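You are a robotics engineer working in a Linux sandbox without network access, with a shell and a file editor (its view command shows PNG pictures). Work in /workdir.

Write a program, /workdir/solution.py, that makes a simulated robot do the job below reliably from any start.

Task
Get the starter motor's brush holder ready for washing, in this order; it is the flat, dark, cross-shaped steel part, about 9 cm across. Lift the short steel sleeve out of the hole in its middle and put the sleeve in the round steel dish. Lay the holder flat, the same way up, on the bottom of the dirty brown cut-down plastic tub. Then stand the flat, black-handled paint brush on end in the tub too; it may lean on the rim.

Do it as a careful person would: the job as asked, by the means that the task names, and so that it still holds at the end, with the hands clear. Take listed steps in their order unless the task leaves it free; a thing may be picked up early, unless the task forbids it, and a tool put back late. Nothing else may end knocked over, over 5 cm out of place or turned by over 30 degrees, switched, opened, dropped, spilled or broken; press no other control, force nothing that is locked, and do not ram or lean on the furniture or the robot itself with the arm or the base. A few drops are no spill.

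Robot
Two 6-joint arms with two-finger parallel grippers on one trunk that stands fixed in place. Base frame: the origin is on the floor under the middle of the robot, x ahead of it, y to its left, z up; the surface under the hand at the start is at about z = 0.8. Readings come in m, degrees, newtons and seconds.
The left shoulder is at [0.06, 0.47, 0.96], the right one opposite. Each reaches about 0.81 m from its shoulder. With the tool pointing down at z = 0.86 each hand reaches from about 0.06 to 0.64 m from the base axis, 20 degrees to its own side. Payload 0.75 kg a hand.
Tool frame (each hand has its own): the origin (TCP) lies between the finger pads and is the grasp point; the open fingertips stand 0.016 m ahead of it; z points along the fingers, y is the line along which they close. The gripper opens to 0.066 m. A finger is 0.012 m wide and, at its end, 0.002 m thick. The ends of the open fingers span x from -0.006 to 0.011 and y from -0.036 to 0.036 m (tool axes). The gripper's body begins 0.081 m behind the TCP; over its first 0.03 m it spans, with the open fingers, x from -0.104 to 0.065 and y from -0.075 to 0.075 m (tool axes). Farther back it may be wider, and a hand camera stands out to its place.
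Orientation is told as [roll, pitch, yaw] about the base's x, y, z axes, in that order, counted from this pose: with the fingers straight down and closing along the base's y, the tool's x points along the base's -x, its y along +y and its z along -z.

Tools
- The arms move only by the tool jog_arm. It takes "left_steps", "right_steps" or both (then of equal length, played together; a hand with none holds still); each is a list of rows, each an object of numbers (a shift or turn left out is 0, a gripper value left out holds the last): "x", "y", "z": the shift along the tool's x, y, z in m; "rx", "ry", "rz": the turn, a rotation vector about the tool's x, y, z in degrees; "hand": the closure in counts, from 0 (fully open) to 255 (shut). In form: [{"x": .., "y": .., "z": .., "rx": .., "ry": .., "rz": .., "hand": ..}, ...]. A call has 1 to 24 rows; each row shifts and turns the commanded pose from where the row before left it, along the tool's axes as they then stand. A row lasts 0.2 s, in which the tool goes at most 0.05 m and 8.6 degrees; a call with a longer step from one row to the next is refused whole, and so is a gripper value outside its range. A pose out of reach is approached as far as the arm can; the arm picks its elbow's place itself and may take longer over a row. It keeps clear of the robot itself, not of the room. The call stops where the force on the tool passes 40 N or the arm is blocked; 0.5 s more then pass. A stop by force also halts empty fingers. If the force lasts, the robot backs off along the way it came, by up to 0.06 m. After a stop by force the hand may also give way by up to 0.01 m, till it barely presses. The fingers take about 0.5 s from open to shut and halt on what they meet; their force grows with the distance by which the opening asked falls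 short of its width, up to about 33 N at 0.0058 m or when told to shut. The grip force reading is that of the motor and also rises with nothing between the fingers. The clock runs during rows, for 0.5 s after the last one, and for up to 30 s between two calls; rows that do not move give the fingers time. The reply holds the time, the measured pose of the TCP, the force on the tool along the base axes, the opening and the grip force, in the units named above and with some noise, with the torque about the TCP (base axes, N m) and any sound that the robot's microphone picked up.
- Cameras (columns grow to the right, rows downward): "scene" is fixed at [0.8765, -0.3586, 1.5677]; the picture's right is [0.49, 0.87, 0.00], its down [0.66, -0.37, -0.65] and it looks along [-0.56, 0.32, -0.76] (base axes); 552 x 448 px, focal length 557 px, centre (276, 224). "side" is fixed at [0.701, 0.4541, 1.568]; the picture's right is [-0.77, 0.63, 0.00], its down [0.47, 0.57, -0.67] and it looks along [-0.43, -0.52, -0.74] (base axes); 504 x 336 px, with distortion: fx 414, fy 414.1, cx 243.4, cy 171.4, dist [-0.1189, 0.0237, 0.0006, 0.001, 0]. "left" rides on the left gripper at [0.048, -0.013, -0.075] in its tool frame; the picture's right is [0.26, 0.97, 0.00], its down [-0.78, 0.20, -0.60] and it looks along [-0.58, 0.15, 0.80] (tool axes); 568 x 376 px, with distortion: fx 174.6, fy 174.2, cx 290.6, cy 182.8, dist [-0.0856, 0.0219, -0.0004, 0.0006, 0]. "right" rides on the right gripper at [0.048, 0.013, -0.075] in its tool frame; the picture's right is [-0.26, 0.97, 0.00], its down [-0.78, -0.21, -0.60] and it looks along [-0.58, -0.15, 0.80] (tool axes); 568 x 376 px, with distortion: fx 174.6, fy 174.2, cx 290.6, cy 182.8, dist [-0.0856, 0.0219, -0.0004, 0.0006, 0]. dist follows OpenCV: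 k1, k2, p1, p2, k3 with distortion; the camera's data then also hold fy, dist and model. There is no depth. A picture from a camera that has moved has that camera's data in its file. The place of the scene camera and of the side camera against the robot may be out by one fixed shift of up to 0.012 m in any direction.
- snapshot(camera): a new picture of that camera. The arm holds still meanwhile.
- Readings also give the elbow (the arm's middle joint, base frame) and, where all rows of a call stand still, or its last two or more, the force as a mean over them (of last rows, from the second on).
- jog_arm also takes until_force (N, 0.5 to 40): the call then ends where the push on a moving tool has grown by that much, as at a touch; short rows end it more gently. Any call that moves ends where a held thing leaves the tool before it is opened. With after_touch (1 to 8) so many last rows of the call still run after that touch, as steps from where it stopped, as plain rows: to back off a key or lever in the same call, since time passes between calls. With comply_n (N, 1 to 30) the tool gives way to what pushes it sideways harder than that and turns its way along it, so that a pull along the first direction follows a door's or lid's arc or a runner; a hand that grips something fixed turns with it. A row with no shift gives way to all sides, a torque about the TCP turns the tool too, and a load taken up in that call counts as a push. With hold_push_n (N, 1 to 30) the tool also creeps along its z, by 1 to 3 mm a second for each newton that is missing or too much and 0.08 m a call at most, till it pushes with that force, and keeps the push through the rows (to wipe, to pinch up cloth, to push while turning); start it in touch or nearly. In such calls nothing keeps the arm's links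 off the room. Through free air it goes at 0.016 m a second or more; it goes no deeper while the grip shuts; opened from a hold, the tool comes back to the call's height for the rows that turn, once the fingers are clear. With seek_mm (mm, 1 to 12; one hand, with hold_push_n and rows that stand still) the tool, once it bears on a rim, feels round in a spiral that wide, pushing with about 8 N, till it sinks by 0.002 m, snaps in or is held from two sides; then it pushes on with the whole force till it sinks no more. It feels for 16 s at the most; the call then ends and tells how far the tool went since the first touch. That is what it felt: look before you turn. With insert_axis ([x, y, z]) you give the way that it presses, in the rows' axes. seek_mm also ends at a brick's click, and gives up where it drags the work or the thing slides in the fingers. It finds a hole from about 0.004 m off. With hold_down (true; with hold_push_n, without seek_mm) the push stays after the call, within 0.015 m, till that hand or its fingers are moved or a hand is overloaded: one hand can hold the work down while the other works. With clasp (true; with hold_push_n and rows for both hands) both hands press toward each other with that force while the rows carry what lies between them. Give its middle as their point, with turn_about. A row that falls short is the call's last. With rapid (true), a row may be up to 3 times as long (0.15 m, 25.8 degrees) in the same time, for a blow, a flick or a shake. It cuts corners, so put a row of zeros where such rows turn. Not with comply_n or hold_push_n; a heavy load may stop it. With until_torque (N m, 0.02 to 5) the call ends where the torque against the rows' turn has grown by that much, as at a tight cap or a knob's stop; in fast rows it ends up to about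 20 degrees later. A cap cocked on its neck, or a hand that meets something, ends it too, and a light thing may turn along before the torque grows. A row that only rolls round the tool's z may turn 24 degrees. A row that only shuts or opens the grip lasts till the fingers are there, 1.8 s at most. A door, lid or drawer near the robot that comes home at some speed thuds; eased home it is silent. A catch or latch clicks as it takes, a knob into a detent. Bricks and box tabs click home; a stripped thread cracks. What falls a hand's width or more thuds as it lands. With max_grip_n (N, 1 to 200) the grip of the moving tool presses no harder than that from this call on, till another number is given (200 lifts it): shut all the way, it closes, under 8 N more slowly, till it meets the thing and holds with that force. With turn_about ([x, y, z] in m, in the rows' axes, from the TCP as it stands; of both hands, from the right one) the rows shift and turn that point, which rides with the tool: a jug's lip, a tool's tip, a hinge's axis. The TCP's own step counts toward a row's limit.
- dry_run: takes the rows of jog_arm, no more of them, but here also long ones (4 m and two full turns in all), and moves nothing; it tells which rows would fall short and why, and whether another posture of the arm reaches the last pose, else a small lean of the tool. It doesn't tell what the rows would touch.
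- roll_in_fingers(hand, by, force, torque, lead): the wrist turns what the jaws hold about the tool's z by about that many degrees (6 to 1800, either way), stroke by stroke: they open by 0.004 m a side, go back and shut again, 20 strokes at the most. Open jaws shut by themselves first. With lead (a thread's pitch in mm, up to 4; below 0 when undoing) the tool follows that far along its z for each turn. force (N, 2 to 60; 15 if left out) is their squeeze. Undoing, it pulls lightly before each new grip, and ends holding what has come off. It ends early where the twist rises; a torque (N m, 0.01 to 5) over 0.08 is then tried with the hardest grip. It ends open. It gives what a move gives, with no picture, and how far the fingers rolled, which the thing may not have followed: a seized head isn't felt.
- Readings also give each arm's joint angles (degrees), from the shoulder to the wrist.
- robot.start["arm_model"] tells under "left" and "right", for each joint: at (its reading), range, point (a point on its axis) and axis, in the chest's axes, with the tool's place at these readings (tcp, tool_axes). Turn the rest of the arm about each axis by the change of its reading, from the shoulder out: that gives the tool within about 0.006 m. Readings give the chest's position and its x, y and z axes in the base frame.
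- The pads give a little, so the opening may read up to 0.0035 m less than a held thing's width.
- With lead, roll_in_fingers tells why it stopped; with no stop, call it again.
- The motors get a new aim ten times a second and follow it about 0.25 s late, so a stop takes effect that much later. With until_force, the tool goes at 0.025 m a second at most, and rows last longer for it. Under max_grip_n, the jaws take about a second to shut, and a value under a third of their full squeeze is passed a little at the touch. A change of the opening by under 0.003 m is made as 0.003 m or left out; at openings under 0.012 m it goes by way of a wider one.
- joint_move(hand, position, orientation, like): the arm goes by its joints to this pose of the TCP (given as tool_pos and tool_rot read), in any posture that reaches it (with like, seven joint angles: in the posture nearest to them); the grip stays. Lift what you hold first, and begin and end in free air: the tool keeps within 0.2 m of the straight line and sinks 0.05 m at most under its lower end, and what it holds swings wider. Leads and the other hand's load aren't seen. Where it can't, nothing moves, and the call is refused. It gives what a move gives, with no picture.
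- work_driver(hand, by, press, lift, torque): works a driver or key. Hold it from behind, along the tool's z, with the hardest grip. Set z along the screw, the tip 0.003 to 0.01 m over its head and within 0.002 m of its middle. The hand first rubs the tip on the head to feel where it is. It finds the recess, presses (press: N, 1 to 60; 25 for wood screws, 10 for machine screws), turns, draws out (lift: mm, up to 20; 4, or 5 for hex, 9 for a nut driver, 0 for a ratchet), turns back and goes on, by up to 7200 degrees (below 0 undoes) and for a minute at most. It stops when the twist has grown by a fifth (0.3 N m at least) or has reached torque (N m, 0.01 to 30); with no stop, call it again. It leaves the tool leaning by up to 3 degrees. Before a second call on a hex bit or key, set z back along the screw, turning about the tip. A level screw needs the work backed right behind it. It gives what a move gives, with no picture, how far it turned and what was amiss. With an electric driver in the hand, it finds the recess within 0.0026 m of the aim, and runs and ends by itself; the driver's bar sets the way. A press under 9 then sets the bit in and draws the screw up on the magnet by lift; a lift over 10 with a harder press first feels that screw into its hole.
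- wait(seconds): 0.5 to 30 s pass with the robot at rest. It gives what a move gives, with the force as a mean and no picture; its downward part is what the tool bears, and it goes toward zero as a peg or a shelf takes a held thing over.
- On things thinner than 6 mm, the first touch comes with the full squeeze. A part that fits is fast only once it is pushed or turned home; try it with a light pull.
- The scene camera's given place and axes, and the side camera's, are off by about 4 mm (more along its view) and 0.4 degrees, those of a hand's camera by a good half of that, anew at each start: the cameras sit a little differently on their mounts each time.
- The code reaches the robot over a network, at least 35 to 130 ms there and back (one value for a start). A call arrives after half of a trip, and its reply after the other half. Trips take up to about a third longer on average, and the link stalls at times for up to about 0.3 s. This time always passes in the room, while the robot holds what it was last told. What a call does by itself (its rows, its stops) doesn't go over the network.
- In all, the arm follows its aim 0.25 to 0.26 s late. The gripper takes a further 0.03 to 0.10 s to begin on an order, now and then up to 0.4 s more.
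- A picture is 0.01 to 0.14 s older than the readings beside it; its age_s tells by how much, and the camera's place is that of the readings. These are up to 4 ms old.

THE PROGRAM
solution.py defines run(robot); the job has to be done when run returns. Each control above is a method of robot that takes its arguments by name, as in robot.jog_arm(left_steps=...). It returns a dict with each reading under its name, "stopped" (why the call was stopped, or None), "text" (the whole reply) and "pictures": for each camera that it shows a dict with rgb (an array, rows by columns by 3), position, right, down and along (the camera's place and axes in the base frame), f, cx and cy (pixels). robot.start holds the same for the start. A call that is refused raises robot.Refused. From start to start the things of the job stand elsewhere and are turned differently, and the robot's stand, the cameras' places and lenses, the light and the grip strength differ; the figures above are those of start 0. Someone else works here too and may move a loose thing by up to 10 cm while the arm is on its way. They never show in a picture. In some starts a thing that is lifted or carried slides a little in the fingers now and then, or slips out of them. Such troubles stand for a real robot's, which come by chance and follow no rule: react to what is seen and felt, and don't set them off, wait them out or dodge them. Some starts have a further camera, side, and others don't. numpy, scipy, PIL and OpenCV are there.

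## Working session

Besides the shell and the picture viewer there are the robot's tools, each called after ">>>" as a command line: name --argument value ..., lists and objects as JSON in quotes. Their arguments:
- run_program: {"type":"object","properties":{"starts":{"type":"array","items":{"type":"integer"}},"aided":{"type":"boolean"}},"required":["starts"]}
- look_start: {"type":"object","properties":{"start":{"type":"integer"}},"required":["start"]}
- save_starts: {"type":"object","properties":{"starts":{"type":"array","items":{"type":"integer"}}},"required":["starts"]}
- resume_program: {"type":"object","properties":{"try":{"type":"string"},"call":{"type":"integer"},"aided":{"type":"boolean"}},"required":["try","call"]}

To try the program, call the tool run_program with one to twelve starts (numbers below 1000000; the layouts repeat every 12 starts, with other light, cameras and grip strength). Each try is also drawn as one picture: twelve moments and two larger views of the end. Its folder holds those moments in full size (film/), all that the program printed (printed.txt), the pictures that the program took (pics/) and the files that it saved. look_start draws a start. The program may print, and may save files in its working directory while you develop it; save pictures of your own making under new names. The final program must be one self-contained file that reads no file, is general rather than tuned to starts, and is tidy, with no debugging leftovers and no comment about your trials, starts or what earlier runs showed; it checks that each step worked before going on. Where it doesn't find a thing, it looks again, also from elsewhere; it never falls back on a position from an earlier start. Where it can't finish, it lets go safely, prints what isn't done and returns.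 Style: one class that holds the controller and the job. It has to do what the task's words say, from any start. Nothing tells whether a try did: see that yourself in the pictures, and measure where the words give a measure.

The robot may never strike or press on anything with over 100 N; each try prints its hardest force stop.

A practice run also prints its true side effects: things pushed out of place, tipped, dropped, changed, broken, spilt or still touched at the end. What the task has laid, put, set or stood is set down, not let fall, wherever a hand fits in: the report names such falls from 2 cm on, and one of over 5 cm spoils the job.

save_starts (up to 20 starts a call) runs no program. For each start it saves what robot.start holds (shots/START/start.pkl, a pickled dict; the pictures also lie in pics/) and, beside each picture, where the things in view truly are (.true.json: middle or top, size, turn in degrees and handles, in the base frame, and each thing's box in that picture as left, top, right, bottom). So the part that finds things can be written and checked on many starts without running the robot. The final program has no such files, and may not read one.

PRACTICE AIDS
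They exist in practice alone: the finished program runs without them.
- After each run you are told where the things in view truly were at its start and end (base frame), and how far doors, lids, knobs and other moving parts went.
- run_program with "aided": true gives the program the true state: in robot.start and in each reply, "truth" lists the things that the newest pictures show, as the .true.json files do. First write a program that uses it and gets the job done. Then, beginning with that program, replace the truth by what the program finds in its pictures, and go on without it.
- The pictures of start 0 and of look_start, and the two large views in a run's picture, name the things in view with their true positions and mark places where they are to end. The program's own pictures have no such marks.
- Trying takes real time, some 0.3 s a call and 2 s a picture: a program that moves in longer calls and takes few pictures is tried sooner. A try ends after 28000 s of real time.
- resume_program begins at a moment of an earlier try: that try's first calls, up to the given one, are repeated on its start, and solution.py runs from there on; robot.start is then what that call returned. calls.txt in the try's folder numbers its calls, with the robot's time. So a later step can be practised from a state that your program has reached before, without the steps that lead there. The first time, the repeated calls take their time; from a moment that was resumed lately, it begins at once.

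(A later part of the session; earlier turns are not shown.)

```bash
cd /workdir; cat src/60_job.py
```

```text
    # ---------------------------------------------------------------- handling

    def pick(self, name, prospects):
        """Close in on a thing, looking again at each stage, then grip it and lift it."""
        mark = self.mark(name)
        cost, arm, side, grasp = self.best_grasp(self.resting(mark), prospects)
        if cost > HOPELESS:
            raise Setback(f"neither hand can get at the {name}")
        self.places[mark] = self.resting(mark) @ turn("z", side)
        self.bring(arm, self.places[mark] @ grasp.stages[0], opening=grasp.opening)
        self.track(arm, mark)
        for stage, pace in zip(grasp.stages[1:], (0.012, 0.006)):
            self.straight(arm, self.places[mark] @ stage, pace)
            self.track(arm, mark)
        place = self.places[mark].copy()
        place[2, 3] = max(place[2, 3], TABLE - 0.007)       # a thing seen lower than this is seen wrongly
        deeper = 0.006 * (slope(place) > LEANING)           # there is room under a thing that leans
        self.straight(arm, place @ shift(z=-deeper) @ grasp.pose, 0.003, touching=True)
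        self.fingers(arm, 0, max_grip_n=25)
        if abs(self.width(arm) - grasp.width) > 0.003:
            self.lost.add(mark)
            self.fingers(arm, min(self.width(arm) + 0.008, grasp.opening))
            raise Setback(f"the fingers missed the {name}")
        self.places[name] = place
        self.load = SimpleNamespace(name=name, arm=arm, grasp=grasp, first_grasp=grasp, pose=np.linalg.inv(grasp.pose))
        self.carry(shift(z=0.03) @ place @ shift(x=0.03 * min(place[2, 0], 0)), 0.004, touching=True)
        if mark != name:
            self.check_left_behind(mark)
        self.rise(arm)

    def mark(self, name):
        """What is looked at to find a thing: until it is taken out, the sleeve goes with the holder."""
        return "holder" if name == "sleeve" and name not in self.places else name

    def check_left_behind(self, name):
        """It is a setback if a thing has come up with what was lifted out of it; both are then set back."""
        load, place = self.load, self.places[name]
        fits = self.find_near(self.look(load.arm.name), name, place, (0, 0.01, 0.02, 0.03))
        if fits and fits[0].quality > LIKELY and between(place, fits[0].pose)[2] > 0.012:
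            self.carry(place, 0.003, touching=True)
            self.release(load.grasp.opening)
            del self.places[load.name]
            raise Setback(f"the {name} came up with the {load.name}")

    def check_load(self):
        """It is a setback if the fingers have closed farther than the held thing would let them."""
        load = self.load
        if self.width(load.arm) < load.grasp.width - 0.004:
            self.load = None
            self.places[load.name] = level(self.hand(load.arm) @ load.pose)
            self.lost.add(load.name)
            raise Setback(f"the {load.name} slipped out of the fingers")

    def carry(self, pose, pace=None, **options):
        """Take the held thing to a pose: by a swing, or straight at a given pace."""
        arm, goal = self.load.arm, pose @ np.linalg.inv(self.load.pose)
        if pace:
            self.straight(arm, goal, pace, **options)
        else:
            self.bring(arm, goal)
        self.check_load()

    def height_over(self, pose):
        """How far the held thing is above a pose."""
        return (self.hand(self.load.arm) @ self.load.pose - pose)[2, 3]

    def touch_down(self, pose):
        """Lower the held thing to a pose till it is borne; gives that pose at the height that was felt."""
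        for depth in (0.005, 0.01, 0.015):
            self.carry(shift(z=-depth) @ pose, 0.003, touching=True)
            height = self.height_over(pose)
            if height + depth > 0.003:
                break
        return shift(z=height) @ pose

    def release(self, opening):
        load, self.load = self.load, None
        self.places[load.name] = self.hand(load.arm) @ load.pose
        self.lost.add(load.name)
        self.fingers(load.arm, opening)

    def set_aside(self, prospects=()):
        """Set the held thing down on a free part of the bench, where it can be taken in a better grasp."""
        arm, grasp, name = self.load.arm, self.load.first_grasp, self.load.name
        stance, options = TIPPING if name == "upturned holder" else np.eye(4), []
        for crowding, spot in self.free_spots(name) or [(0, level(self.places[name]))]:
            poses = [spot @ shift(z=z) @ stance @ grasp.pose for z in (0, 0.06)]
            travel = np.abs(self.inverse(arm, poses[1]) - self.joints(arm)).max()
            detour = (travel / 100) ** 2 + 3 * apart(spot, self.places[name])
            options.append((crowding + self.strain(arm, poses) + detour, spot))
        options.sort(key=lambda option: option[0])
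        wanted = [prospect for prospect in prospects if prospect[2] < 1]
        if wanted:
            options = [(cost + self.best_grasp(spot, wanted)[0], spot) for cost, spot in options[:80]]
        down = min(options, key=lambda option: option[0])[1] @ shift(z=-0.004) @ stance
        # A brush that droops in the fingers comes down on its foot first, and the bench turns it back.
        droop = (down @ FOOT - down @ grasp.pose @ self.load.pose @ FOOT)[:3, 3]
        stages = [shift(*droop) @ down, down] if droop[2] > 0.005 else [down]
        self.bring(arm, shift(z=0.064) @ stages[0] @ grasp.pose)
        self.load.grasp, self.load.pose = grasp, np.linalg.inv(grasp.pose)
        for stage in stages:
            self.carry(stage, 0.004, touching=True)
        self.release(grasp.opening)
        self.lost.discard(name)
        self.rise(arm)

    # ---------------------------------------------------------------- the sleeve

    @staticmethod
    def sleeve_grasps():
        """Across the sleeve, with the fingers in two of the holder's open channels."""
        return [SimpleNamespace(pose=shift(z=0.008) @ pointing(tilt, roll), sides=range(0, 360, 90),
                                stages=[shift(z=z) @ pointing(tilt, roll) for z in (0.09, 0.04, 0.024)],
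                                opening=0.046, width=0.0297, bother=((tilt - 20) / 25) ** 2 + roll / 600)
                for tilt in (10, 20, 28, 36) for roll in (0, 180)]

    @staticmethod
    def sleeve_ways(grasp):
        """Straight down into the middle of the dish, with the hand on any side."""
        heights = (0.07, 0.028, DISH.floor - 0.002)
        return [(0, [turn("z", yaw) @ shift(z=z) for z in heights]) for yaw in range(0, 360, 20)]

    def place_sleeve(self, way):
        arm, grasp = self.load.arm, self.load.grasp
        self.carry(self.places["dish"] @ way[0])
        self.track(arm, "dish")
        self.carry(self.places["dish"] @ way[1], 0.01)
        self.track(arm, "dish")
        dish = self.places["dish"]
        self.carry(dish @ way[2], 0.004, touching=True)
        self.release(grasp.opening)
        self.straight(arm, dish @ way[0] @ shift(z=0.01) @ grasp.pose, 0.01)

    # ---------------------------------------------------------------- the holder

    @staticmethod
    def holder_grasps():
        """Across the channel that lies ahead of the hand, with the finger tips down on the plate."""
        return [SimpleNamespace(pose=shift(0.028, 0, 0.002) @ pointing(tilt, roll), sides=range(0, 360, 90),
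                                stages=[shift(0.028 - back * (roll > 0), 0, z) @ pointing(tilt, roll)
                                        for back, z in ((0.04, 0.095), (0.03, 0.05), (0.005, 0.024))],
                                opening=0.034, width=0.0166, bother=((tilt - 27) / 20) ** 2, tilt=tilt, roll=roll)
                for tilt in (20, 26, 30) for roll in (0, 180)]

    @staticmethod
    def holder_ways(grasp):
        """Down through the tub's mouth with the fingers in its middle; the camera has to be on top."""
        if not grasp.roll or grasp.tilt < 25:
            return []
        stages = ((-0.03, 0.1), (-0.006, 0.08), (0, 0.035), (0.007, 0.014), (0.01, -0.002))
        return [(0, [turn("z", yaw) @ shift(x, 0, TUB.floor + z) for x, z in stages]) for yaw in range(-90, 91, 5)]

    def place_holder(self, way):
        arm, grasp = self.load.arm, self.load.grasp
        self.carry(self.places["tub"] @ way[0])
        self.track(arm, "tub")
        self.carry(self.places["tub"] @ way[1], 0.008)
        self.track(arm, "tub")
        tub = self.places["tub"]
        for pose, pace in zip(way[2:], (0.008, 0.005, 0.003)):
            self.carry(tub @ pose, pace, touching=pace < 0.008)
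        self.release(0.024)
        self.straight(arm, tub @ way[-1] @ shift(z=0.03) @ grasp.pose, 0.005, touching=True)
        self.straight(arm, tub @ way[1] @ shift(z=0.02) @ grasp.pose, 0.01)
        self.straight(arm, tub @ way[0] @ shift(z=0.01) @ grasp.pose, 0.01)

    def turn_over(self):
        """Take the upturned holder by the end of one arm, from outside, and tip it back over the opposite one."""
        stages = [shift(-0.04, 0, z) @ pointing(33, 180) for z in (0.09, 0.045, 0.022)]
        grasp = SimpleNamespace(pose=shift(-0.032, 0, 0.003) @ pointing(33, 180), sides=range(0, 360, 90),
                                stages=stages, opening=0.044, width=0.0166, bother=0)
        self.pick("upturned holder", [(arm, grasp, 0) for arm in self.arms.values()])
        self.set_aside()
        self.places["holder"] = level(self.places.pop("upturned holder"))
        raise Setback("the holder had to be turned over")

    @staticmethod
    def lies_flat(pose):
        return abs(pose[2, 3] - TUB.floor) < 0.012 and slope(pose) < 10

    # ---------------------------------------------------------------- the brush

    @staticmethod
    def brush_grasps():
        """Across the handle, close to the head."""
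        return [SimpleNamespace(pose=GRIP @ pointing(tilt, roll), sides=[0],
                                stages=[shift(-0.04 + (ahead if roll else -ahead), 0, z) @ pointing(tilt, roll)
                                        for ahead, z in ((0.03, 0.13), (0.02, 0.06), (0, 0.026))],
                                opening=0.04, width=0.0132, bother=((tilt - 34) / 25) ** 2, tilt=tilt, roll=roll)
                for tilt, roll in [*product((-15, 8, 17, 26, 35), (0, 180)), (48, 0)]]

    def cramp(self, azimuth):
        """How ill the tub's side in this direction suits the brush's foot, which needs room between
        the wall and the holder, and should come to rest against two of the holder's arms."""
        holder = turn("z", -azimuth) @ self.inside["holder"]
        corners = np.vstack([apply(holder @ turn("z", side), grid(HOLDER.outer, (-HOLDER.half, HOLDER.half), 0))
                             for side in range(0, 360, 90)])
        room = FOOT_LIMIT - corners[np.abs(corners[:, 1]) < BRUSH.width / 2 + 0.008, 0].max()
        return (max(0.02 - room, 0) / 0.005) ** 2 + ((bearing(holder[:2, 0]) % 90 - 45) / 33) ** 4

    def brush_ways(self, grasp):
        """Bristles down along the wall to the floor, then across to the holder, which keeps them from
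        sliding, till the brush leans toward the rim. It must not touch the rim, or the tub would tip.
        To see the tub, the camera has to be on the bristles' side, and the fingers have to slant toward them."""
        if not grasp.roll or grasp.tilt < 20:
            return []
        dip = min(grasp.tilt - 43, 5)
        poses = [standing(*stage) for stage in ((0.025, 0.1, dip), (0.025, 0.03, dip), (0.046, 0.024, -5),
                                                (0.045, 0, -5), (0.016, 0, -5), (0.011, 0, 4))]

        def outside(out, aside, height, tilt):
            return shift(out, aside, height) @ turn("z", 180) @ pointing(tilt) @ np.linalg.inv(grasp.pose)

        ways = [[outside(0.07, aside, 0.23, 42), *poses, outside(0.155, 0, 0.19, 60)] for aside in (-0.085, 0.085)]
        return [(self.cramp(azimuth), [turn("z", azimuth) @ pose for pose in way])
                for way in ways for azimuth in range(0, 360, 10) if self.cramp(azimuth) < HOPELESS]

    def tub_around(self, view, depth=0.006):
        """Look for the tub in which the held brush stands, down to a depth under its foot.
        The tub's last place holds if it is not seen there."""
        guess, foot = self.places["tub"], view.hand @ self.load.pose @ FOOT
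        guess = guess @ shift(z=between(guess, foot)[2] - TUB.floor)
        for fit in self.find_near(view, "tub", guess, np.arange(-depth, 0.007, 0.003)):
            if fit.quality > LIKELY and -0.01 < between(fit.pose, foot)[2] - TUB.floor < depth + 0.004:
                self.places["tub"] = fit.pose
                break
        return self.places["tub"]

    def set_foot(self, above, below):
        """Lower the brush between the tub's wall and the holder, and farther out if it is seen to have
        come down on the holder. Gives the tub's place at the height that was felt."""
        for out in (0, 0.008, 0.016):
            self.carry(self.places["tub"] @ above @ shift(z=out), 0.003, touching=True)
            borne = self.touch_down(self.places["tub"] @ below @ shift(z=out))
            self.carry(shift(z=0.004) @ borne, 0.003, touching=True)
            lift, view = self.height_over(borne), self.look(self.load.arm.name)
            self.measure_seat(view)
            tub = self.tub_around(view, 0.021)
            height = between(tub, view.hand @ self.load.pose @ FOOT)[2] - TUB.floor - lift
            if height < 0.55 * HOLDER.height:
                return tub @ shift(z=height)
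        raise Setback("the brush came down on the holder")

    def lean_out(self, pose):
        """Tilt the brush about its foot till the grip is seen over the tub's rim. That tells its true
        lean, however it sits in the fingers: less could let it fall back, more would tip the tub."""
        arm = self.load.arm
        self.carry(pose, 0.003, touching=True)
        for leeway in (0.006, 0.006, 0.004, 0, 0, 0):       # steering it sideways for longer would drag the tub
            brush, tub = self.hand(arm) @ self.load.pose, self.tub_around(self.look(arm.name))
            aside = between(brush, tub @ shift(z=TUB.height))[1]
            lack = GRIP_OUT - np.hypot(*between(tub, brush @ shift(y=aside) @ GRIP)[:2])
            if abs(lack) < 0.002 and (abs(aside) < 0.005 or not leeway):
                return
            tilt = turn("y", np.clip(np.degrees(lack / apart(FOOT, GRIP)), -5, 5))
            pose = pose @ shift(y=np.clip(aside, -leeway, leeway)) @ FOOT @ tilt @ np.linalg.inv(FOOT)
            self.carry(pose, 0.003, touching=True)

    def place_brush(self, way):
        arm, grasp = self.load.arm, self.load.grasp
        beside, over, inside, at_wall, by_wall, by_holder, leaning, clear = way
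        self.carry(self.places["tub"] @ beside)
        self.track(arm, "tub")
        self.carry(self.places["tub"] @ over, 0.012)
        self.carry(self.places["tub"] @ inside, 0.008)
        self.track(arm, "tub")
        tub = self.set_foot(at_wall, by_wall)
        for height in (0.002, -0.002):
            self.carry(tub @ shift(z=height) @ by_holder, 0.003, touching=True)
        if self.height_over(tub @ by_holder) > 0.006:
            raise Setback("the brush rode up on the holder")
        self.lean_out(tub @ shift(z=0.002) @ leaning)
        self.release(grasp.opening)
        self.straight(arm, self.hand(arm) @ shift(z=-0.06), 0.008)
        self.straight(arm, tub @ clear @ grasp.pose, 0.01)

    @staticmethod
    def stands_up(pose):
        return -pose[2, 0] > np.cos(np.radians(STEEPEST)) and pose[2, 3] > 0.46 * BRUSH.length

    # ---------------------------------------------------------------- the job

    def is_placed(self, step, arm=None):
        """Look whether a thing is in its place: with the hand that put it there, then from other sides."""
        name, cup = step.name, CUPS[step.goal]
        height, elevation, span = step.outlook
        point = apply(level(self.places[step.goal]), (0, 0, height))
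        for view in chain([self.look(arm.name)] if arm else [], self.glances(point, elevation, span, 3)):
            if self.sight(view, step.goal):
                place = self.places[step.goal]
                self.hide_wall(view, place, cup)
                if self.accept(name, step.find(view, name, place, cup), LIKELY):
                    self.inside[name] = np.linalg.inv(place) @ self.places[name]
                    if step.is_right(self.inside[name]):
                        return True
        return False

    def attempt(self, step):
        """One try at a step, from whatever state the tries before it have left."""
        if self.load:
            self.check_load()
        for arm in self.arms.values():
            self.rise(arm)
        self.locate(step.goal)
        prospects = self.prospects(step)
        if not self.load:
            if step.name in self.lost and step.name in self.places and self.is_placed(step):
                return
            self.locate(self.mark(step.name))
            if self.mark(step.name) in self.lost:       # the holder was found, but upside down
                self.turn_over()
            self.pick(step.name, prospects)
        arm, grasp = self.load.arm, self.load.grasp
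        if not any(other is arm and choice is grasp and onward < DETOUR for other, choice, onward in prospects):
            self.set_aside(prospects)
            raise Setback(f"the {step.name} has to be taken in another grasp")
        step.place(self.best_way(arm, step, grasp)[1])
        if not self.is_placed(step, arm):
            raise Setback(f"the {step.name} was not seen in its place")

    def achieve(self, action, *arguments):
        """Try something till it works, and tell if it did."""
        for _ in range(ATTEMPTS):
            try:
                action(*arguments)
                return True
            except Setback as setback:
                print(f"Setback: {setback}.")
        return False

    def withdraw(self):
        """Set down what is still held, and take both hands clear."""
        for arm in self.arms.values():
            self.rise(arm)
        if self.load:
            self.set_aside()
        for arm in self.arms.values():
            self.park(arm)

    def work(self):
        """Find the things, take the steps in their order, and tell what could not be done."""
        start = self.robot.start["pictures"]
        for arm in self.arms.values():
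            self.calibrate(arm, start[arm.name])
        views = [self.make_view(camera, start[camera]) for camera in self.cameras]
        for name in ("dish", "tub", "holder", "brush"):
            self.survey(views, name)
        steps = [Step("sleeve", "dish", self.sleeve_grasps, self.sleeve_ways, self.place_sleeve,
                      (0.02, 70, 0.2), self.find_lying, lambda pose: True),
                 Step("holder", "tub", self.holder_grasps, self.holder_ways, self.place_holder,
                      (0.04, 72, 0.17), self.find_lying, self.lies_flat),
                 Step("brush", "tub", self.brush_grasps, self.brush_ways, self.place_brush,
                      (0.1, 35, 0.26), self.find_standing, self.stands_up)]
        while steps and self.achieve(self.attempt, steps[0]):
            steps.pop(0)
        self.achieve(self.withdraw)
        for step in steps:
            print(f"Not done: the {step.name} is not in its place in the {step.goal}.")


def run(robot):
    WashJob(robot).work()
```

```bash
cd /workdir; cat src/30_vision.py src/50_find.py
```

```text
    # ---------------------------------------------------------------- vision

    @staticmethod
    def make_shapes():
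        """The edges of each thing; its origin lies in the middle of what it stands on, or in its grip."""
        side, end, top = HOLDER.half - HOLDER.wall / 2, HOLDER.outer - HOLDER.wall / 2, HOLDER.height
        box = np.vstack([line((0.018, y, top), (end - 0.002, y, top), 8, HOLDER.wall) for y in (-side, side)]
                        + [line((end, 0.002 - side, top), (end, side - 0.002, top), 6, HOLDER.wall)])
        plate = ring(HOLDER.plate, top, 48)
        underside = [ring(HOLDER.hole, top, 36), plate[np.abs(plate[:, :2]).min(1) > HOLDER.half + 0.002]]
        tab = np.vstack([line((HOLDER.plate, y, top), (end, y, top), 2) for y in (-HOLDER.half, HOLDER.half)]
                        + [line((HOLDER.outer, -0.006, top), (HOLDER.outer, 0.006, top), 4)])
        outline = [((-0.098, 0.0058), (-0.089, 0.007), 3), ((-0.084, 0.0073), (-0.028, 0.0058), 14),
                   ((-0.024, 0.0069), (0, 0.0185), 8), ((0.005, 0.0197), (0.012, 0.02), 3),
                   ((0.017, 0.021), (0.0515, 0.021), 10)]
        flanks = [line((a[0], s * a[1], 0.011), (b[0], s * b[1], 0.011), count)
                  for a, b, count in outline for s in (-1, 1)]
        ends = [line((x, -half, 0.011), (x, half, 0.011), count)
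                for x, half, count in ((-0.0998, 0.003, 3), (0.0151, 0.018, 10), (0.0535, 0.018, 6))]
        # From close by, the bead round the brush's ferrule shows as a bright strip.
        close_ends = [line((-0.0984, -0.003, 0.011), (-0.0984, 0.003, 0.011), 6),
                      line((0.0157, -0.016, 0.013), (0.0157, 0.016, 0.013), 8, 0.002)]
        return {
            "holder": np.vstack([placed(turn("z", angle), box) for angle in (0, 90, 180, 270)]),
            "upturned holder": np.vstack(underside + [placed(turn("z", angle), tab) for angle in (0, 90, 180, 270)]),
            "sleeve": ring(SLEEVE.radius - SLEEVE.wall / 2, SLEEVE.height, 36, SLEEVE.wall),
            "tub": ring(TUB.radius, TUB.height, 90, 0.0016),
            "dish": np.vstack([ring(DISH.radius, DISH.height, 70), ring(DISH.floor_radius, DISH.floor, 50)]),
            "brush": np.vstack(flanks + ends),
            "held brush": placed(np.linalg.inv(GRIP), np.vstack(flanks + close_ends)),
        }

    @staticmethod
    def finger_edges(opening):
        """The edges of both fingers that their own camera sees."""
        edges = []
        for s in (-1, 1):
            def inner(x, lean, back):
                return x + lean * back, s * (opening / 2 + 0.1033 * back), -back

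            def outer(back):
                return 0.0048 + 0.205 * back, s * (opening / 2 + 0.0024 + 0.429 * back), -back

            edges += [line(inner(-0.005, -0.363, 0.003), inner(-0.005, -0.363, 0.06), 20),
                      line(inner(-0.003, 0, 0), inner(0.003, 0, 0), 5),
                      line(inner(0.005, 0.193, 0.008), inner(0.005, 0.193, 0.045), 12),
                      line(outer(0.003), outer(0.036), 14),
                      line(inner(0.0052, -0.367, 0.026), inner(0.0052, -0.367, 0.057), 10),
                      line(inner(-0.0047, 0.195, 0.026), inner(-0.0047, 0.195, 0.047), 10)]
        return np.vstack(edges)

    @staticmethod
    def finger_corners(opening, s):
        """Sections of one finger from its tip to its root, four corners each."""
        sections = ((0, -0.005, 0.005, 0.0024), (0.05, -0.0235, 0.015, 0.024), (0.058, -0.026, 0.0235, 0.027),
                    (0.064, -0.028, 0.026, 0.028), (0.072, -0.029, 0.024, 0.028), (0.09, -0.023, 0.019, 0.028))
        return np.array([[(x, s * (opening / 2 + y), -back) for x in (rear, front) for y in (0.1033 * back, thick)]
                         for back, rear, front, thick in sections])

    @staticmethod
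    def camera_pose(picture):
        pose = shift(*picture["position"])
        axes = np.array([picture[key] for key in ("right", "down", "along")], float).T
        pose[:3, :3] = Rotation.from_matrix(axes).as_matrix()
        return pose

    def make_view(self, camera, picture):
        """A picture with its camera's pose and lens, and a mask of what the fingers leave free."""
        rgb = np.asarray(picture["rgb"], np.float32)
        view = SimpleNamespace(
            pose=self.camera_pose(picture), image=np.sqrt(rgb + 4), free=np.ones(rgb.shape[:2], np.uint8),
            focal=np.array([picture["f"], picture.get("fy", picture["f"])]),
            centre=np.array([picture["cx"], picture["cy"]]) - 0.5,
            lens=np.array(picture.get("dist", np.zeros(5)), float), hand=None)
        if camera in SIDE:
            arm = self.arms[camera]
            view.hand = view.pose @ np.linalg.inv(arm.given_mount)
            view.pose = view.hand @ arm.mount
            for s in (-1, 1):
                corners = self.finger_corners(self.width(arm), s)
                for near, far in zip(corners, corners[1:]):
                    self.hide(view, apply(view.hand, np.linspace(near, far, 6).reshape(-1, 3)))
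            view.free[-len(rgb) // 4:] = 0
        view.free[[0, -1]] = view.free[:, [0, -1]] = 0
        view.free = cv2.erode(view.free, np.ones((5, 5), np.uint8))
        return view

    def hide(self, view, points):
        """Mask what lies behind the hull of these points."""
        pixels, ahead = self.project(view, points)
        if ahead.sum() > 2:
            cv2.fillConvexPoly(view.free, cv2.convexHull(pixels[ahead].round().astype(np.int32)), 0)

    def look(self, camera):
        return self.make_view(camera, self.call(self.robot.snapshot, camera=camera)["pictures"][camera])

    @staticmethod
    def project(view, points):
        """The pixels of points, and which of the points lie within the lens's field."""
        local = (points - view.pose[:3, 3]) @ view.pose[:3, :3]
        ahead = local[..., 2] > np.hypot(local[..., 0], local[..., 1]) / 3
        x, y = (np.where(ahead, local[..., i] / np.maximum(local[..., 2], 1e-6), 3) for i in (0, 1))
        k1, k2, p1, p2, k3 = view.lens
        r = x * x + y * y
        gain = 1 + r * (k1 + r * (k2 + r * k3))
        bent = np.stack([x * gain + 2 * p1 * x * y + p2 * (r + 2 * x * x),
                         y * gain + 2 * p2 * x * y + p1 * (r + 2 * y * y)], -1)
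        return bent * view.focal + view.centre, ahead

    @staticmethod
    def sample(image, pixels, method=cv2.INTER_LINEAR):
        pixels = pixels.astype(np.float32)
        return cv2.remap(image, pixels[..., 0], pixels[..., 1], method)

    def shown(self, view, points):
        """Which points lie in the unmasked part of a view."""
        pixels, ahead = self.project(view, points)
        return ahead & (self.sample(view.free, pixels[None], cv2.INTER_NEAREST)[0] > 0)

    def grain(self, view, cells):
        """How the picture's edges run at each of a grid of points: the cosine and the sine of twice
        their direction, which fade where there is no clear edge, and whether the point is seen."""
        pixels, ahead = self.project(view, cells)
        free = cv2.erode(self.sample(view.free, pixels, cv2.INTER_NEAREST) * ahead, np.ones((3, 3), np.uint8))
        if not free[:, 1:].any():
            return np.zeros((3, *free.shape), np.float32)
        zoom = np.median(np.linalg.norm(np.diff(pixels, axis=1), axis=-1)[free[:, 1:] > 0])
        flat = self.sample(cv2.GaussianBlur(view.image, (0, 0), max(0.5, 0.5 * zoom)), pixels)
        gx, gy = cv2.Scharr(flat, -1, 1, 0), cv2.Scharr(flat, -1, 0, 1)
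        xx, yy, xy = (cv2.GaussianBlur(part.sum(-1), (0, 0), 0.9) for part in (gx * gx, gy * gy, gx * gy))
        weight = free / (xx + yy + 3 * np.median((xx + yy)[free > 0]) + 1e-6)
        return np.stack([(yy - xx) * weight, -2 * xy * weight, free]).astype(np.float32)

    def search(self, view, edges, plane, area, yaws, cell, keep=3, cover=0.7):
        """The poses on a plane at which a shape's edges run most like those in the picture.
        The score falls where less of the shape is seen than the share cover."""
        margin = int(np.hypot(edges[:, 0], edges[:, 1]).max() / cell) + 2
        xs, ys = (np.arange(low - margin * cell, high + margin * cell, cell) for low, high in (area[:2], area[2:]))
        grains = {z: self.grain(view, apply(plane, np.stack(np.broadcast_arrays(xs[None], ys[:, None], z), -1)))
                  for z in set(edges[:, 2])}
        rows, columns = len(ys) - 2 * margin, len(xs) - 2 * margin
        best, best_yaw = np.zeros((rows, columns), np.float32), np.zeros((rows, columns))
        for yaw in yaws:
            total, count = np.zeros((2, rows, columns), np.float32)
            for (x, y, _, dx, dy, _, _), z in zip(placed(turn("z", yaw), edges), edges[:, 2]):
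                row, column = margin + int(round(y / cell)), margin + int(round(x / cell))
                part = grains[z][:, row:row + rows, column:column + columns]
                total += part[0] * np.float32(dx * dx - dy * dy) + part[1] * np.float32(2 * dx * dy)
                count += part[2]
            score = total / np.maximum(count, cover * len(edges))
            best_yaw[score > best] = yaw
            best = np.maximum(best, score)
        peaks = np.argwhere((best == ndimage.maximum_filter(best, 9)) & (best > 0))
        peaks = sorted(map(tuple, peaks), key=lambda peak: -best[peak])[:keep]
        return [(float(best[r, c]), plane @ shift(xs[margin + c], ys[margin + r]) @ turn("z", best_yaw[r, c]))
                for r, c in peaks]

    def match(self, view, edges, span):
        """For each edge sample: where it should be seen, its normal there, how far along that
        normal the picture's strongest such edge lies within span pixels, and its strength."""
        pixels = self.project(view, edges[:, :3])[0]
        along = self.project(view, edges[:, :3] + 1e-4 * edges[:, 3:6])[0] - pixels
        along /= np.linalg.norm(along, axis=1, keepdims=True) + 1e-12
        normal = along[:, ::-1] * [1, -1]
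        thickness = view.focal[0] * edges[:, 6] / np.linalg.norm(edges[:, :3] - view.pose[:3, 3], axis=1)
        gap = np.where(edges[:, 6] > 0, np.maximum(1.6, 0.6 * thickness + 0.9), 0.8)[:, None]
        offsets = np.arange(-span, span + 0.01, 0.25)

        def profile(extra):
            points = pixels[:, None] + normal[:, None] * (offsets + extra)[..., None]
            return np.mean([self.sample(view.image, points + k * along[:, None], cv2.INTER_CUBIC)
                            for k in (-1.5, 0, 1.5)], axis=0)

        low, middle, high = profile(-gap), profile(0 * gap), profile(gap)
        strip = (middle - (low + high) / 2 - 0.25 * np.abs(high - low)).mean(-1)
        step = np.sqrt(((high - low) ** 2).mean(-1))
        response = ndimage.gaussian_filter1d(np.where(edges[:, 6:] > 0, strip, step), 2, axis=1)
        index = (response * (1 - 0.4 * (offsets / span) ** 2)).argmax(1)
        return pixels, normal, offsets[index], response[np.arange(len(edges)), index]

    def refine(self, view, edges, pose, sigma, rest=None, cover=0.7):
        """Fit a shape's pose to a picture. sigma tells how far each of its six freedoms may
        plausibly lie from the pose rest. Gives the pose and the share of edges that were found."""
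        rest = pose if rest is None else rest
        sigma = np.array(sigma, float)
        probes = np.diag([1e-4] * 3 + [0.05] * 3)
        for span in (4, 3, 2, 2, 1.5):
            seen = edges[self.shown(view, apply(pose, edges[:, :3]))]
            if len(seen) < 0.35 * cover * len(edges):
                return pose, 0.0
            pixels, normal, offset, strength = self.match(view, placed(pose, seen), span)
            slopes = np.array([((self.project(view, apply(pose @ nudge(probe), seen[:, :3]))[0] - pixels) * normal)
                               .sum(1) / probe.sum() for probe in probes]).T * sigma
            trust = np.clip(strength / (np.median(strength) + 1e-6), 0.01, 1) * min(1, 40 / len(seen))
            away, step = between(rest, pose) / sigma, np.zeros(6)
            for scale in (span, span / 2, 0.6, 0.5, 0.5):
                weights = trust / (0.16 * (1 + ((offset - slopes @ step) / scale) ** 2))
                step = np.linalg.solve(slopes.T * weights @ slopes + np.eye(6), slopes.T * weights @ offset - away)
            pose = pose @ nudge(step * sigma)
        offset = self.match(view, placed(pose, seen), 4)[2]
        return pose, float((np.abs(offset) <= 1).sum() / max(len(seen), 0.85 * cover * len(edges)))

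    def calibrate(self, arm, picture):
        """Find where the hand's camera sits from how it sees its own open fingers."""
        edges = self.finger_edges(self.width(arm))
        view = self.make_view(arm.name, picture)
        view.free[:] = 1
        starts = grid((-0.003, 0, 0.003), (-0.003, 0, 0.003), (-0.005, 0, 0.005))
        pose, share = max((self.refine(view, edges, view.hand @ shift(*start), [0.004] * 3 + [0.3] * 3, rest=view.hand)
                           for start in starts), key=lambda fit: fit[1])
        if share > 0.6:
            arm.mount = np.linalg.inv(pose) @ view.pose

    # ---------------------------------------------------------------- finding things

    def find(self, view, name, plane, reach, yaws, cell, heights=(0,), keep=1, cover=0.7):
        """Fits of a shape around a pose, best first; their quality runs from 0 to 2."""
        area = reach if np.ndim(reach) else (-reach, reach, -reach, reach)
        tilt = 0.3 if view.hand is None or name == "brush" else 3      # the brush's outline hides its tilt
        sigma = [0.02, 0.02, 0.004 if view.hand is None else 0.008, tilt, tilt, 10]
        edges, fits = self.shapes[name], []
        for height in heights:
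            for score, start in self.search(view, edges, plane @ shift(z=height), area, yaws, cell, keep, cover):
                twists = (0, -4, 4) if name == "brush" else (0,)
                pose, share = max((self.refine(view, edges, start @ turn("z", twist), sigma, cover=cover)
                                   for twist in twists), key=lambda fit: fit[1])
                fits.append(SimpleNamespace(pose=pose, quality=score + share))
        return sorted(fits, key=lambda fit: -fit.quality)

    def outside_cups(self, name, fits):
        others = [(place, cup) for place, cup in self.cups() if place is not self.places.get(name)]
        return [fit for fit in fits if all(apart(fit.pose, place) > cup.radius for place, cup in others)]

    def glances(self, point, elevation, span, count):
        """Hand cameras' views of a point, each from another side."""
        taken = []
        for arm, azimuth, pose in self.lookouts(point, elevation, span):
            if len(taken) < count and all(abs(wrap(azimuth - other)) > 50 for other in taken):
                taken.append(azimuth)
                self.bring(arm, pose, opening=OPEN)
                yield self.look(arm.name)

    def accept(self, name, fits, least):
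        """Take the best fit for a thing's place if it is good enough, else count the thing as lost."""
        best = max(fits, key=lambda fit: fit.quality, default=None)
        if not best or best.quality < least:
            self.lost.add(name)
            return False
        self.places[name] = best.pose
        self.lost.discard(name)
        return True

    def survey(self, views, name):
        """Look for a thing all over the bench in these views, and tell if it was found.
        The empty holder may have fallen and lie upside down."""
        fits = [fit for view in views
                for fit in self.find(view, name, shift(z=TABLE), BENCH, YAWS[name], 0.002, keep=4)]
        if not self.accept(name, self.outside_cups(name, fits), SURE):
            return name == "holder" and "sleeve" in self.inside and self.survey(views, "upturned holder")
        self.places[name] = level(self.places[name])
        self.bench.append(self.places[name][:2, 3])
        return True

    def locate(self, name):
        """Find a thing if it is lost: near its last place, in all cameras, then from all over the bench."""
        def seen_around(point, count):
            return any(self.survey([view], name) for view in self.glances((*point, TABLE), 70, 0.26, count))

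        if name not in self.lost or name in self.places and seen_around(self.places[name][:2, 3], 1):
            return
        for arm in self.arms.values():
            self.park(arm)
        if self.survey([self.look(camera) for camera in self.cameras], name):
            return
        if not any(seen_around((np.mean(BENCH[:2]), y), 2) for y in np.linspace(*BENCH[2:], 6)[1:-1]):
            raise Setback(f"the {name} was not found")

    def find_near(self, view, name, guess, heights):
        """Fits of a thing close to a guess, in what a held thing leaves free of a view."""
        if self.load:
            self.hide(view, apply(view.hand @ self.load.pose, OUTLINES[self.load.name]))
        yaws = [0] if len(YAWS[name]) == 1 else range(-12, 13, 3)
        cover = np.clip(0.9 * self.shown(view, apply(guess, self.shapes[name][:, :3])).mean(), 0.3, 0.7)
        return self.find(view, name, guess, 0.03, yaws, 0.0012, heights, cover=cover)

    def sight(self, view, name):
        """Measure a thing's pose with a hand's camera, and tell if it was anywhere near its last place."""
        guess = self.places[name]
        heights = np.linspace(-0.032, 0.032, 9) if name == "tub" else (-0.006, 0, 0.006)
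        fits = self.find_near(view, name, guess, heights)
        if not fits or fits[0].quality < SURE:
            fits += self.outside_cups(name, self.find(view, name, guess, 0.14, YAWS[name], 0.0018, keep=3))
        return self.accept(name, fits, LIKELY)

    def measure_seat(self, view):
        """Measure how the brush sits in the fingers: it may have slid lengthwise or swung about the grip."""
        load, edges, fits = self.load, self.shapes["held brush"], []
        for droop in range(-6, 55, 6):
            rest = view.hand @ np.linalg.inv(load.first_grasp.pose) @ GRIP @ turn("y", droop) @ shift(z=-0.002)
            for score, start in self.search(view, edges, rest, (-0.01, 0.01, -0.002, 0.002), [0], 0.001, 1, 0.6):
                pose, share = self.refine(view, edges, start, [0.006, 0.001, 0.0012, 1, 5, 1], rest, 0.6)
                fits.append((score + share, pose))
        quality, grip = max(fits, key=lambda fit: fit[0], default=(0, None))
        if quality > 0.9:
            load.pose = np.linalg.inv(view.hand) @ grip @ np.linalg.inv(GRIP)

    def check_seat(self, view):
        """It is a setback if the brush has swung so far in the fingers that its way has to be planned anew."""
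        self.measure_seat(view)
        load = self.load
        slide = between(np.linalg.inv(load.grasp.pose), load.pose)[4]
        if abs(slide) > SLIDE:
            changes = dict(pose=np.linalg.inv(load.pose), tilt=load.grasp.tilt + slide)
            load.grasp = SimpleNamespace(**{**vars(load.grasp), **changes})
            raise Setback("the brush has slid in the fingers")

    def track(self, arm, name):
        """Look at a thing that a hand closes in on; it is a setback if it has gone or moved far."""
        guess, view = self.places[name], self.look(arm.name)
        if self.load and self.load.name == "brush":
            self.check_seat(view)
        if not self.sight(view, name):
            raise Setback(f"the {name} is not where it was")
        step = between(guess, self.places[name])
        if np.hypot(*step[:2]) > 0.04 or abs(step[5]) > 20:
            raise Setback(f"the {name} has been moved")

    def hide_wall(self, view, place, cup):
        """Mask what a cup's near wall hides."""
        rim, foot = (apply(place, ring(cup.radius, z, 32)[:, :3]) for z in (cup.height, 0))
        free = view.free.copy()
        self.hide(view, rim)
        mouth = free - view.free
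        self.hide(view, np.vstack([rim, foot]))
        view.free |= mouth

    def find_lying(self, view, name, place, cup):
        """Fits of a thing on a cup's floor."""
        floor = place @ shift(z=cup.floor)
        return [fit for fit in self.find(view, name, floor, cup.floor_radius, YAWS[name], 0.0012, keep=3)
                if apart(fit.pose, floor) < cup.floor_radius - 0.01]

    def find_standing(self, view, name, place, cup):
        """Fits of the brush as it may lean on the tub's rim, with its foot on the floor or on the holder."""
        edges, area, starts = self.shapes[name], (-0.005, 0.005, -0.014, 0.014), []
        stances = [(0, lean) for lean in (8, 15, 26, 40, 52)] + [(HOLDER.height, lean) for lean in (30, 42, 50, 57)]
        for azimuth, (height, lean), face in product(range(0, 360, 15), stances, (0, 180)):
            out = RIM_LIMIT - BRUSH.thickness / 2 - (cup.height - cup.floor - height) * np.tan(np.radians(lean))
            pose = place @ turn("z", azimuth) @ standing(out, height, lean, face)
            eye = apply(np.linalg.inv(pose), view.pose[:3, 3])
            if eye[2] > 0.45 * np.linalg.norm(eye):
                starts += self.search(view, edges, pose, area, range(-12, 13, 3), 0.0015, keep=1, cover=0.6)
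        fits = [self.refine(view, edges, start, [0.002, 0.006, 0.002, 5, 4, 5], cover=0.6)
                for _, start in sorted(starts, key=lambda start: -start[0])[:12]]
        flip = shift(z=BRUSH.thickness) @ turn("x", 180)        # both faces are alike; the upper one is the top
        return [SimpleNamespace(pose=pose @ flip if pose[2, 2] < 0 else pose, quality=score + share)
                for pose, share in fits
                for score, _ in self.search(view, edges, pose, (-0.001, 0.001) * 2, [0], 0.001, keep=1, cover=0.6)]
```

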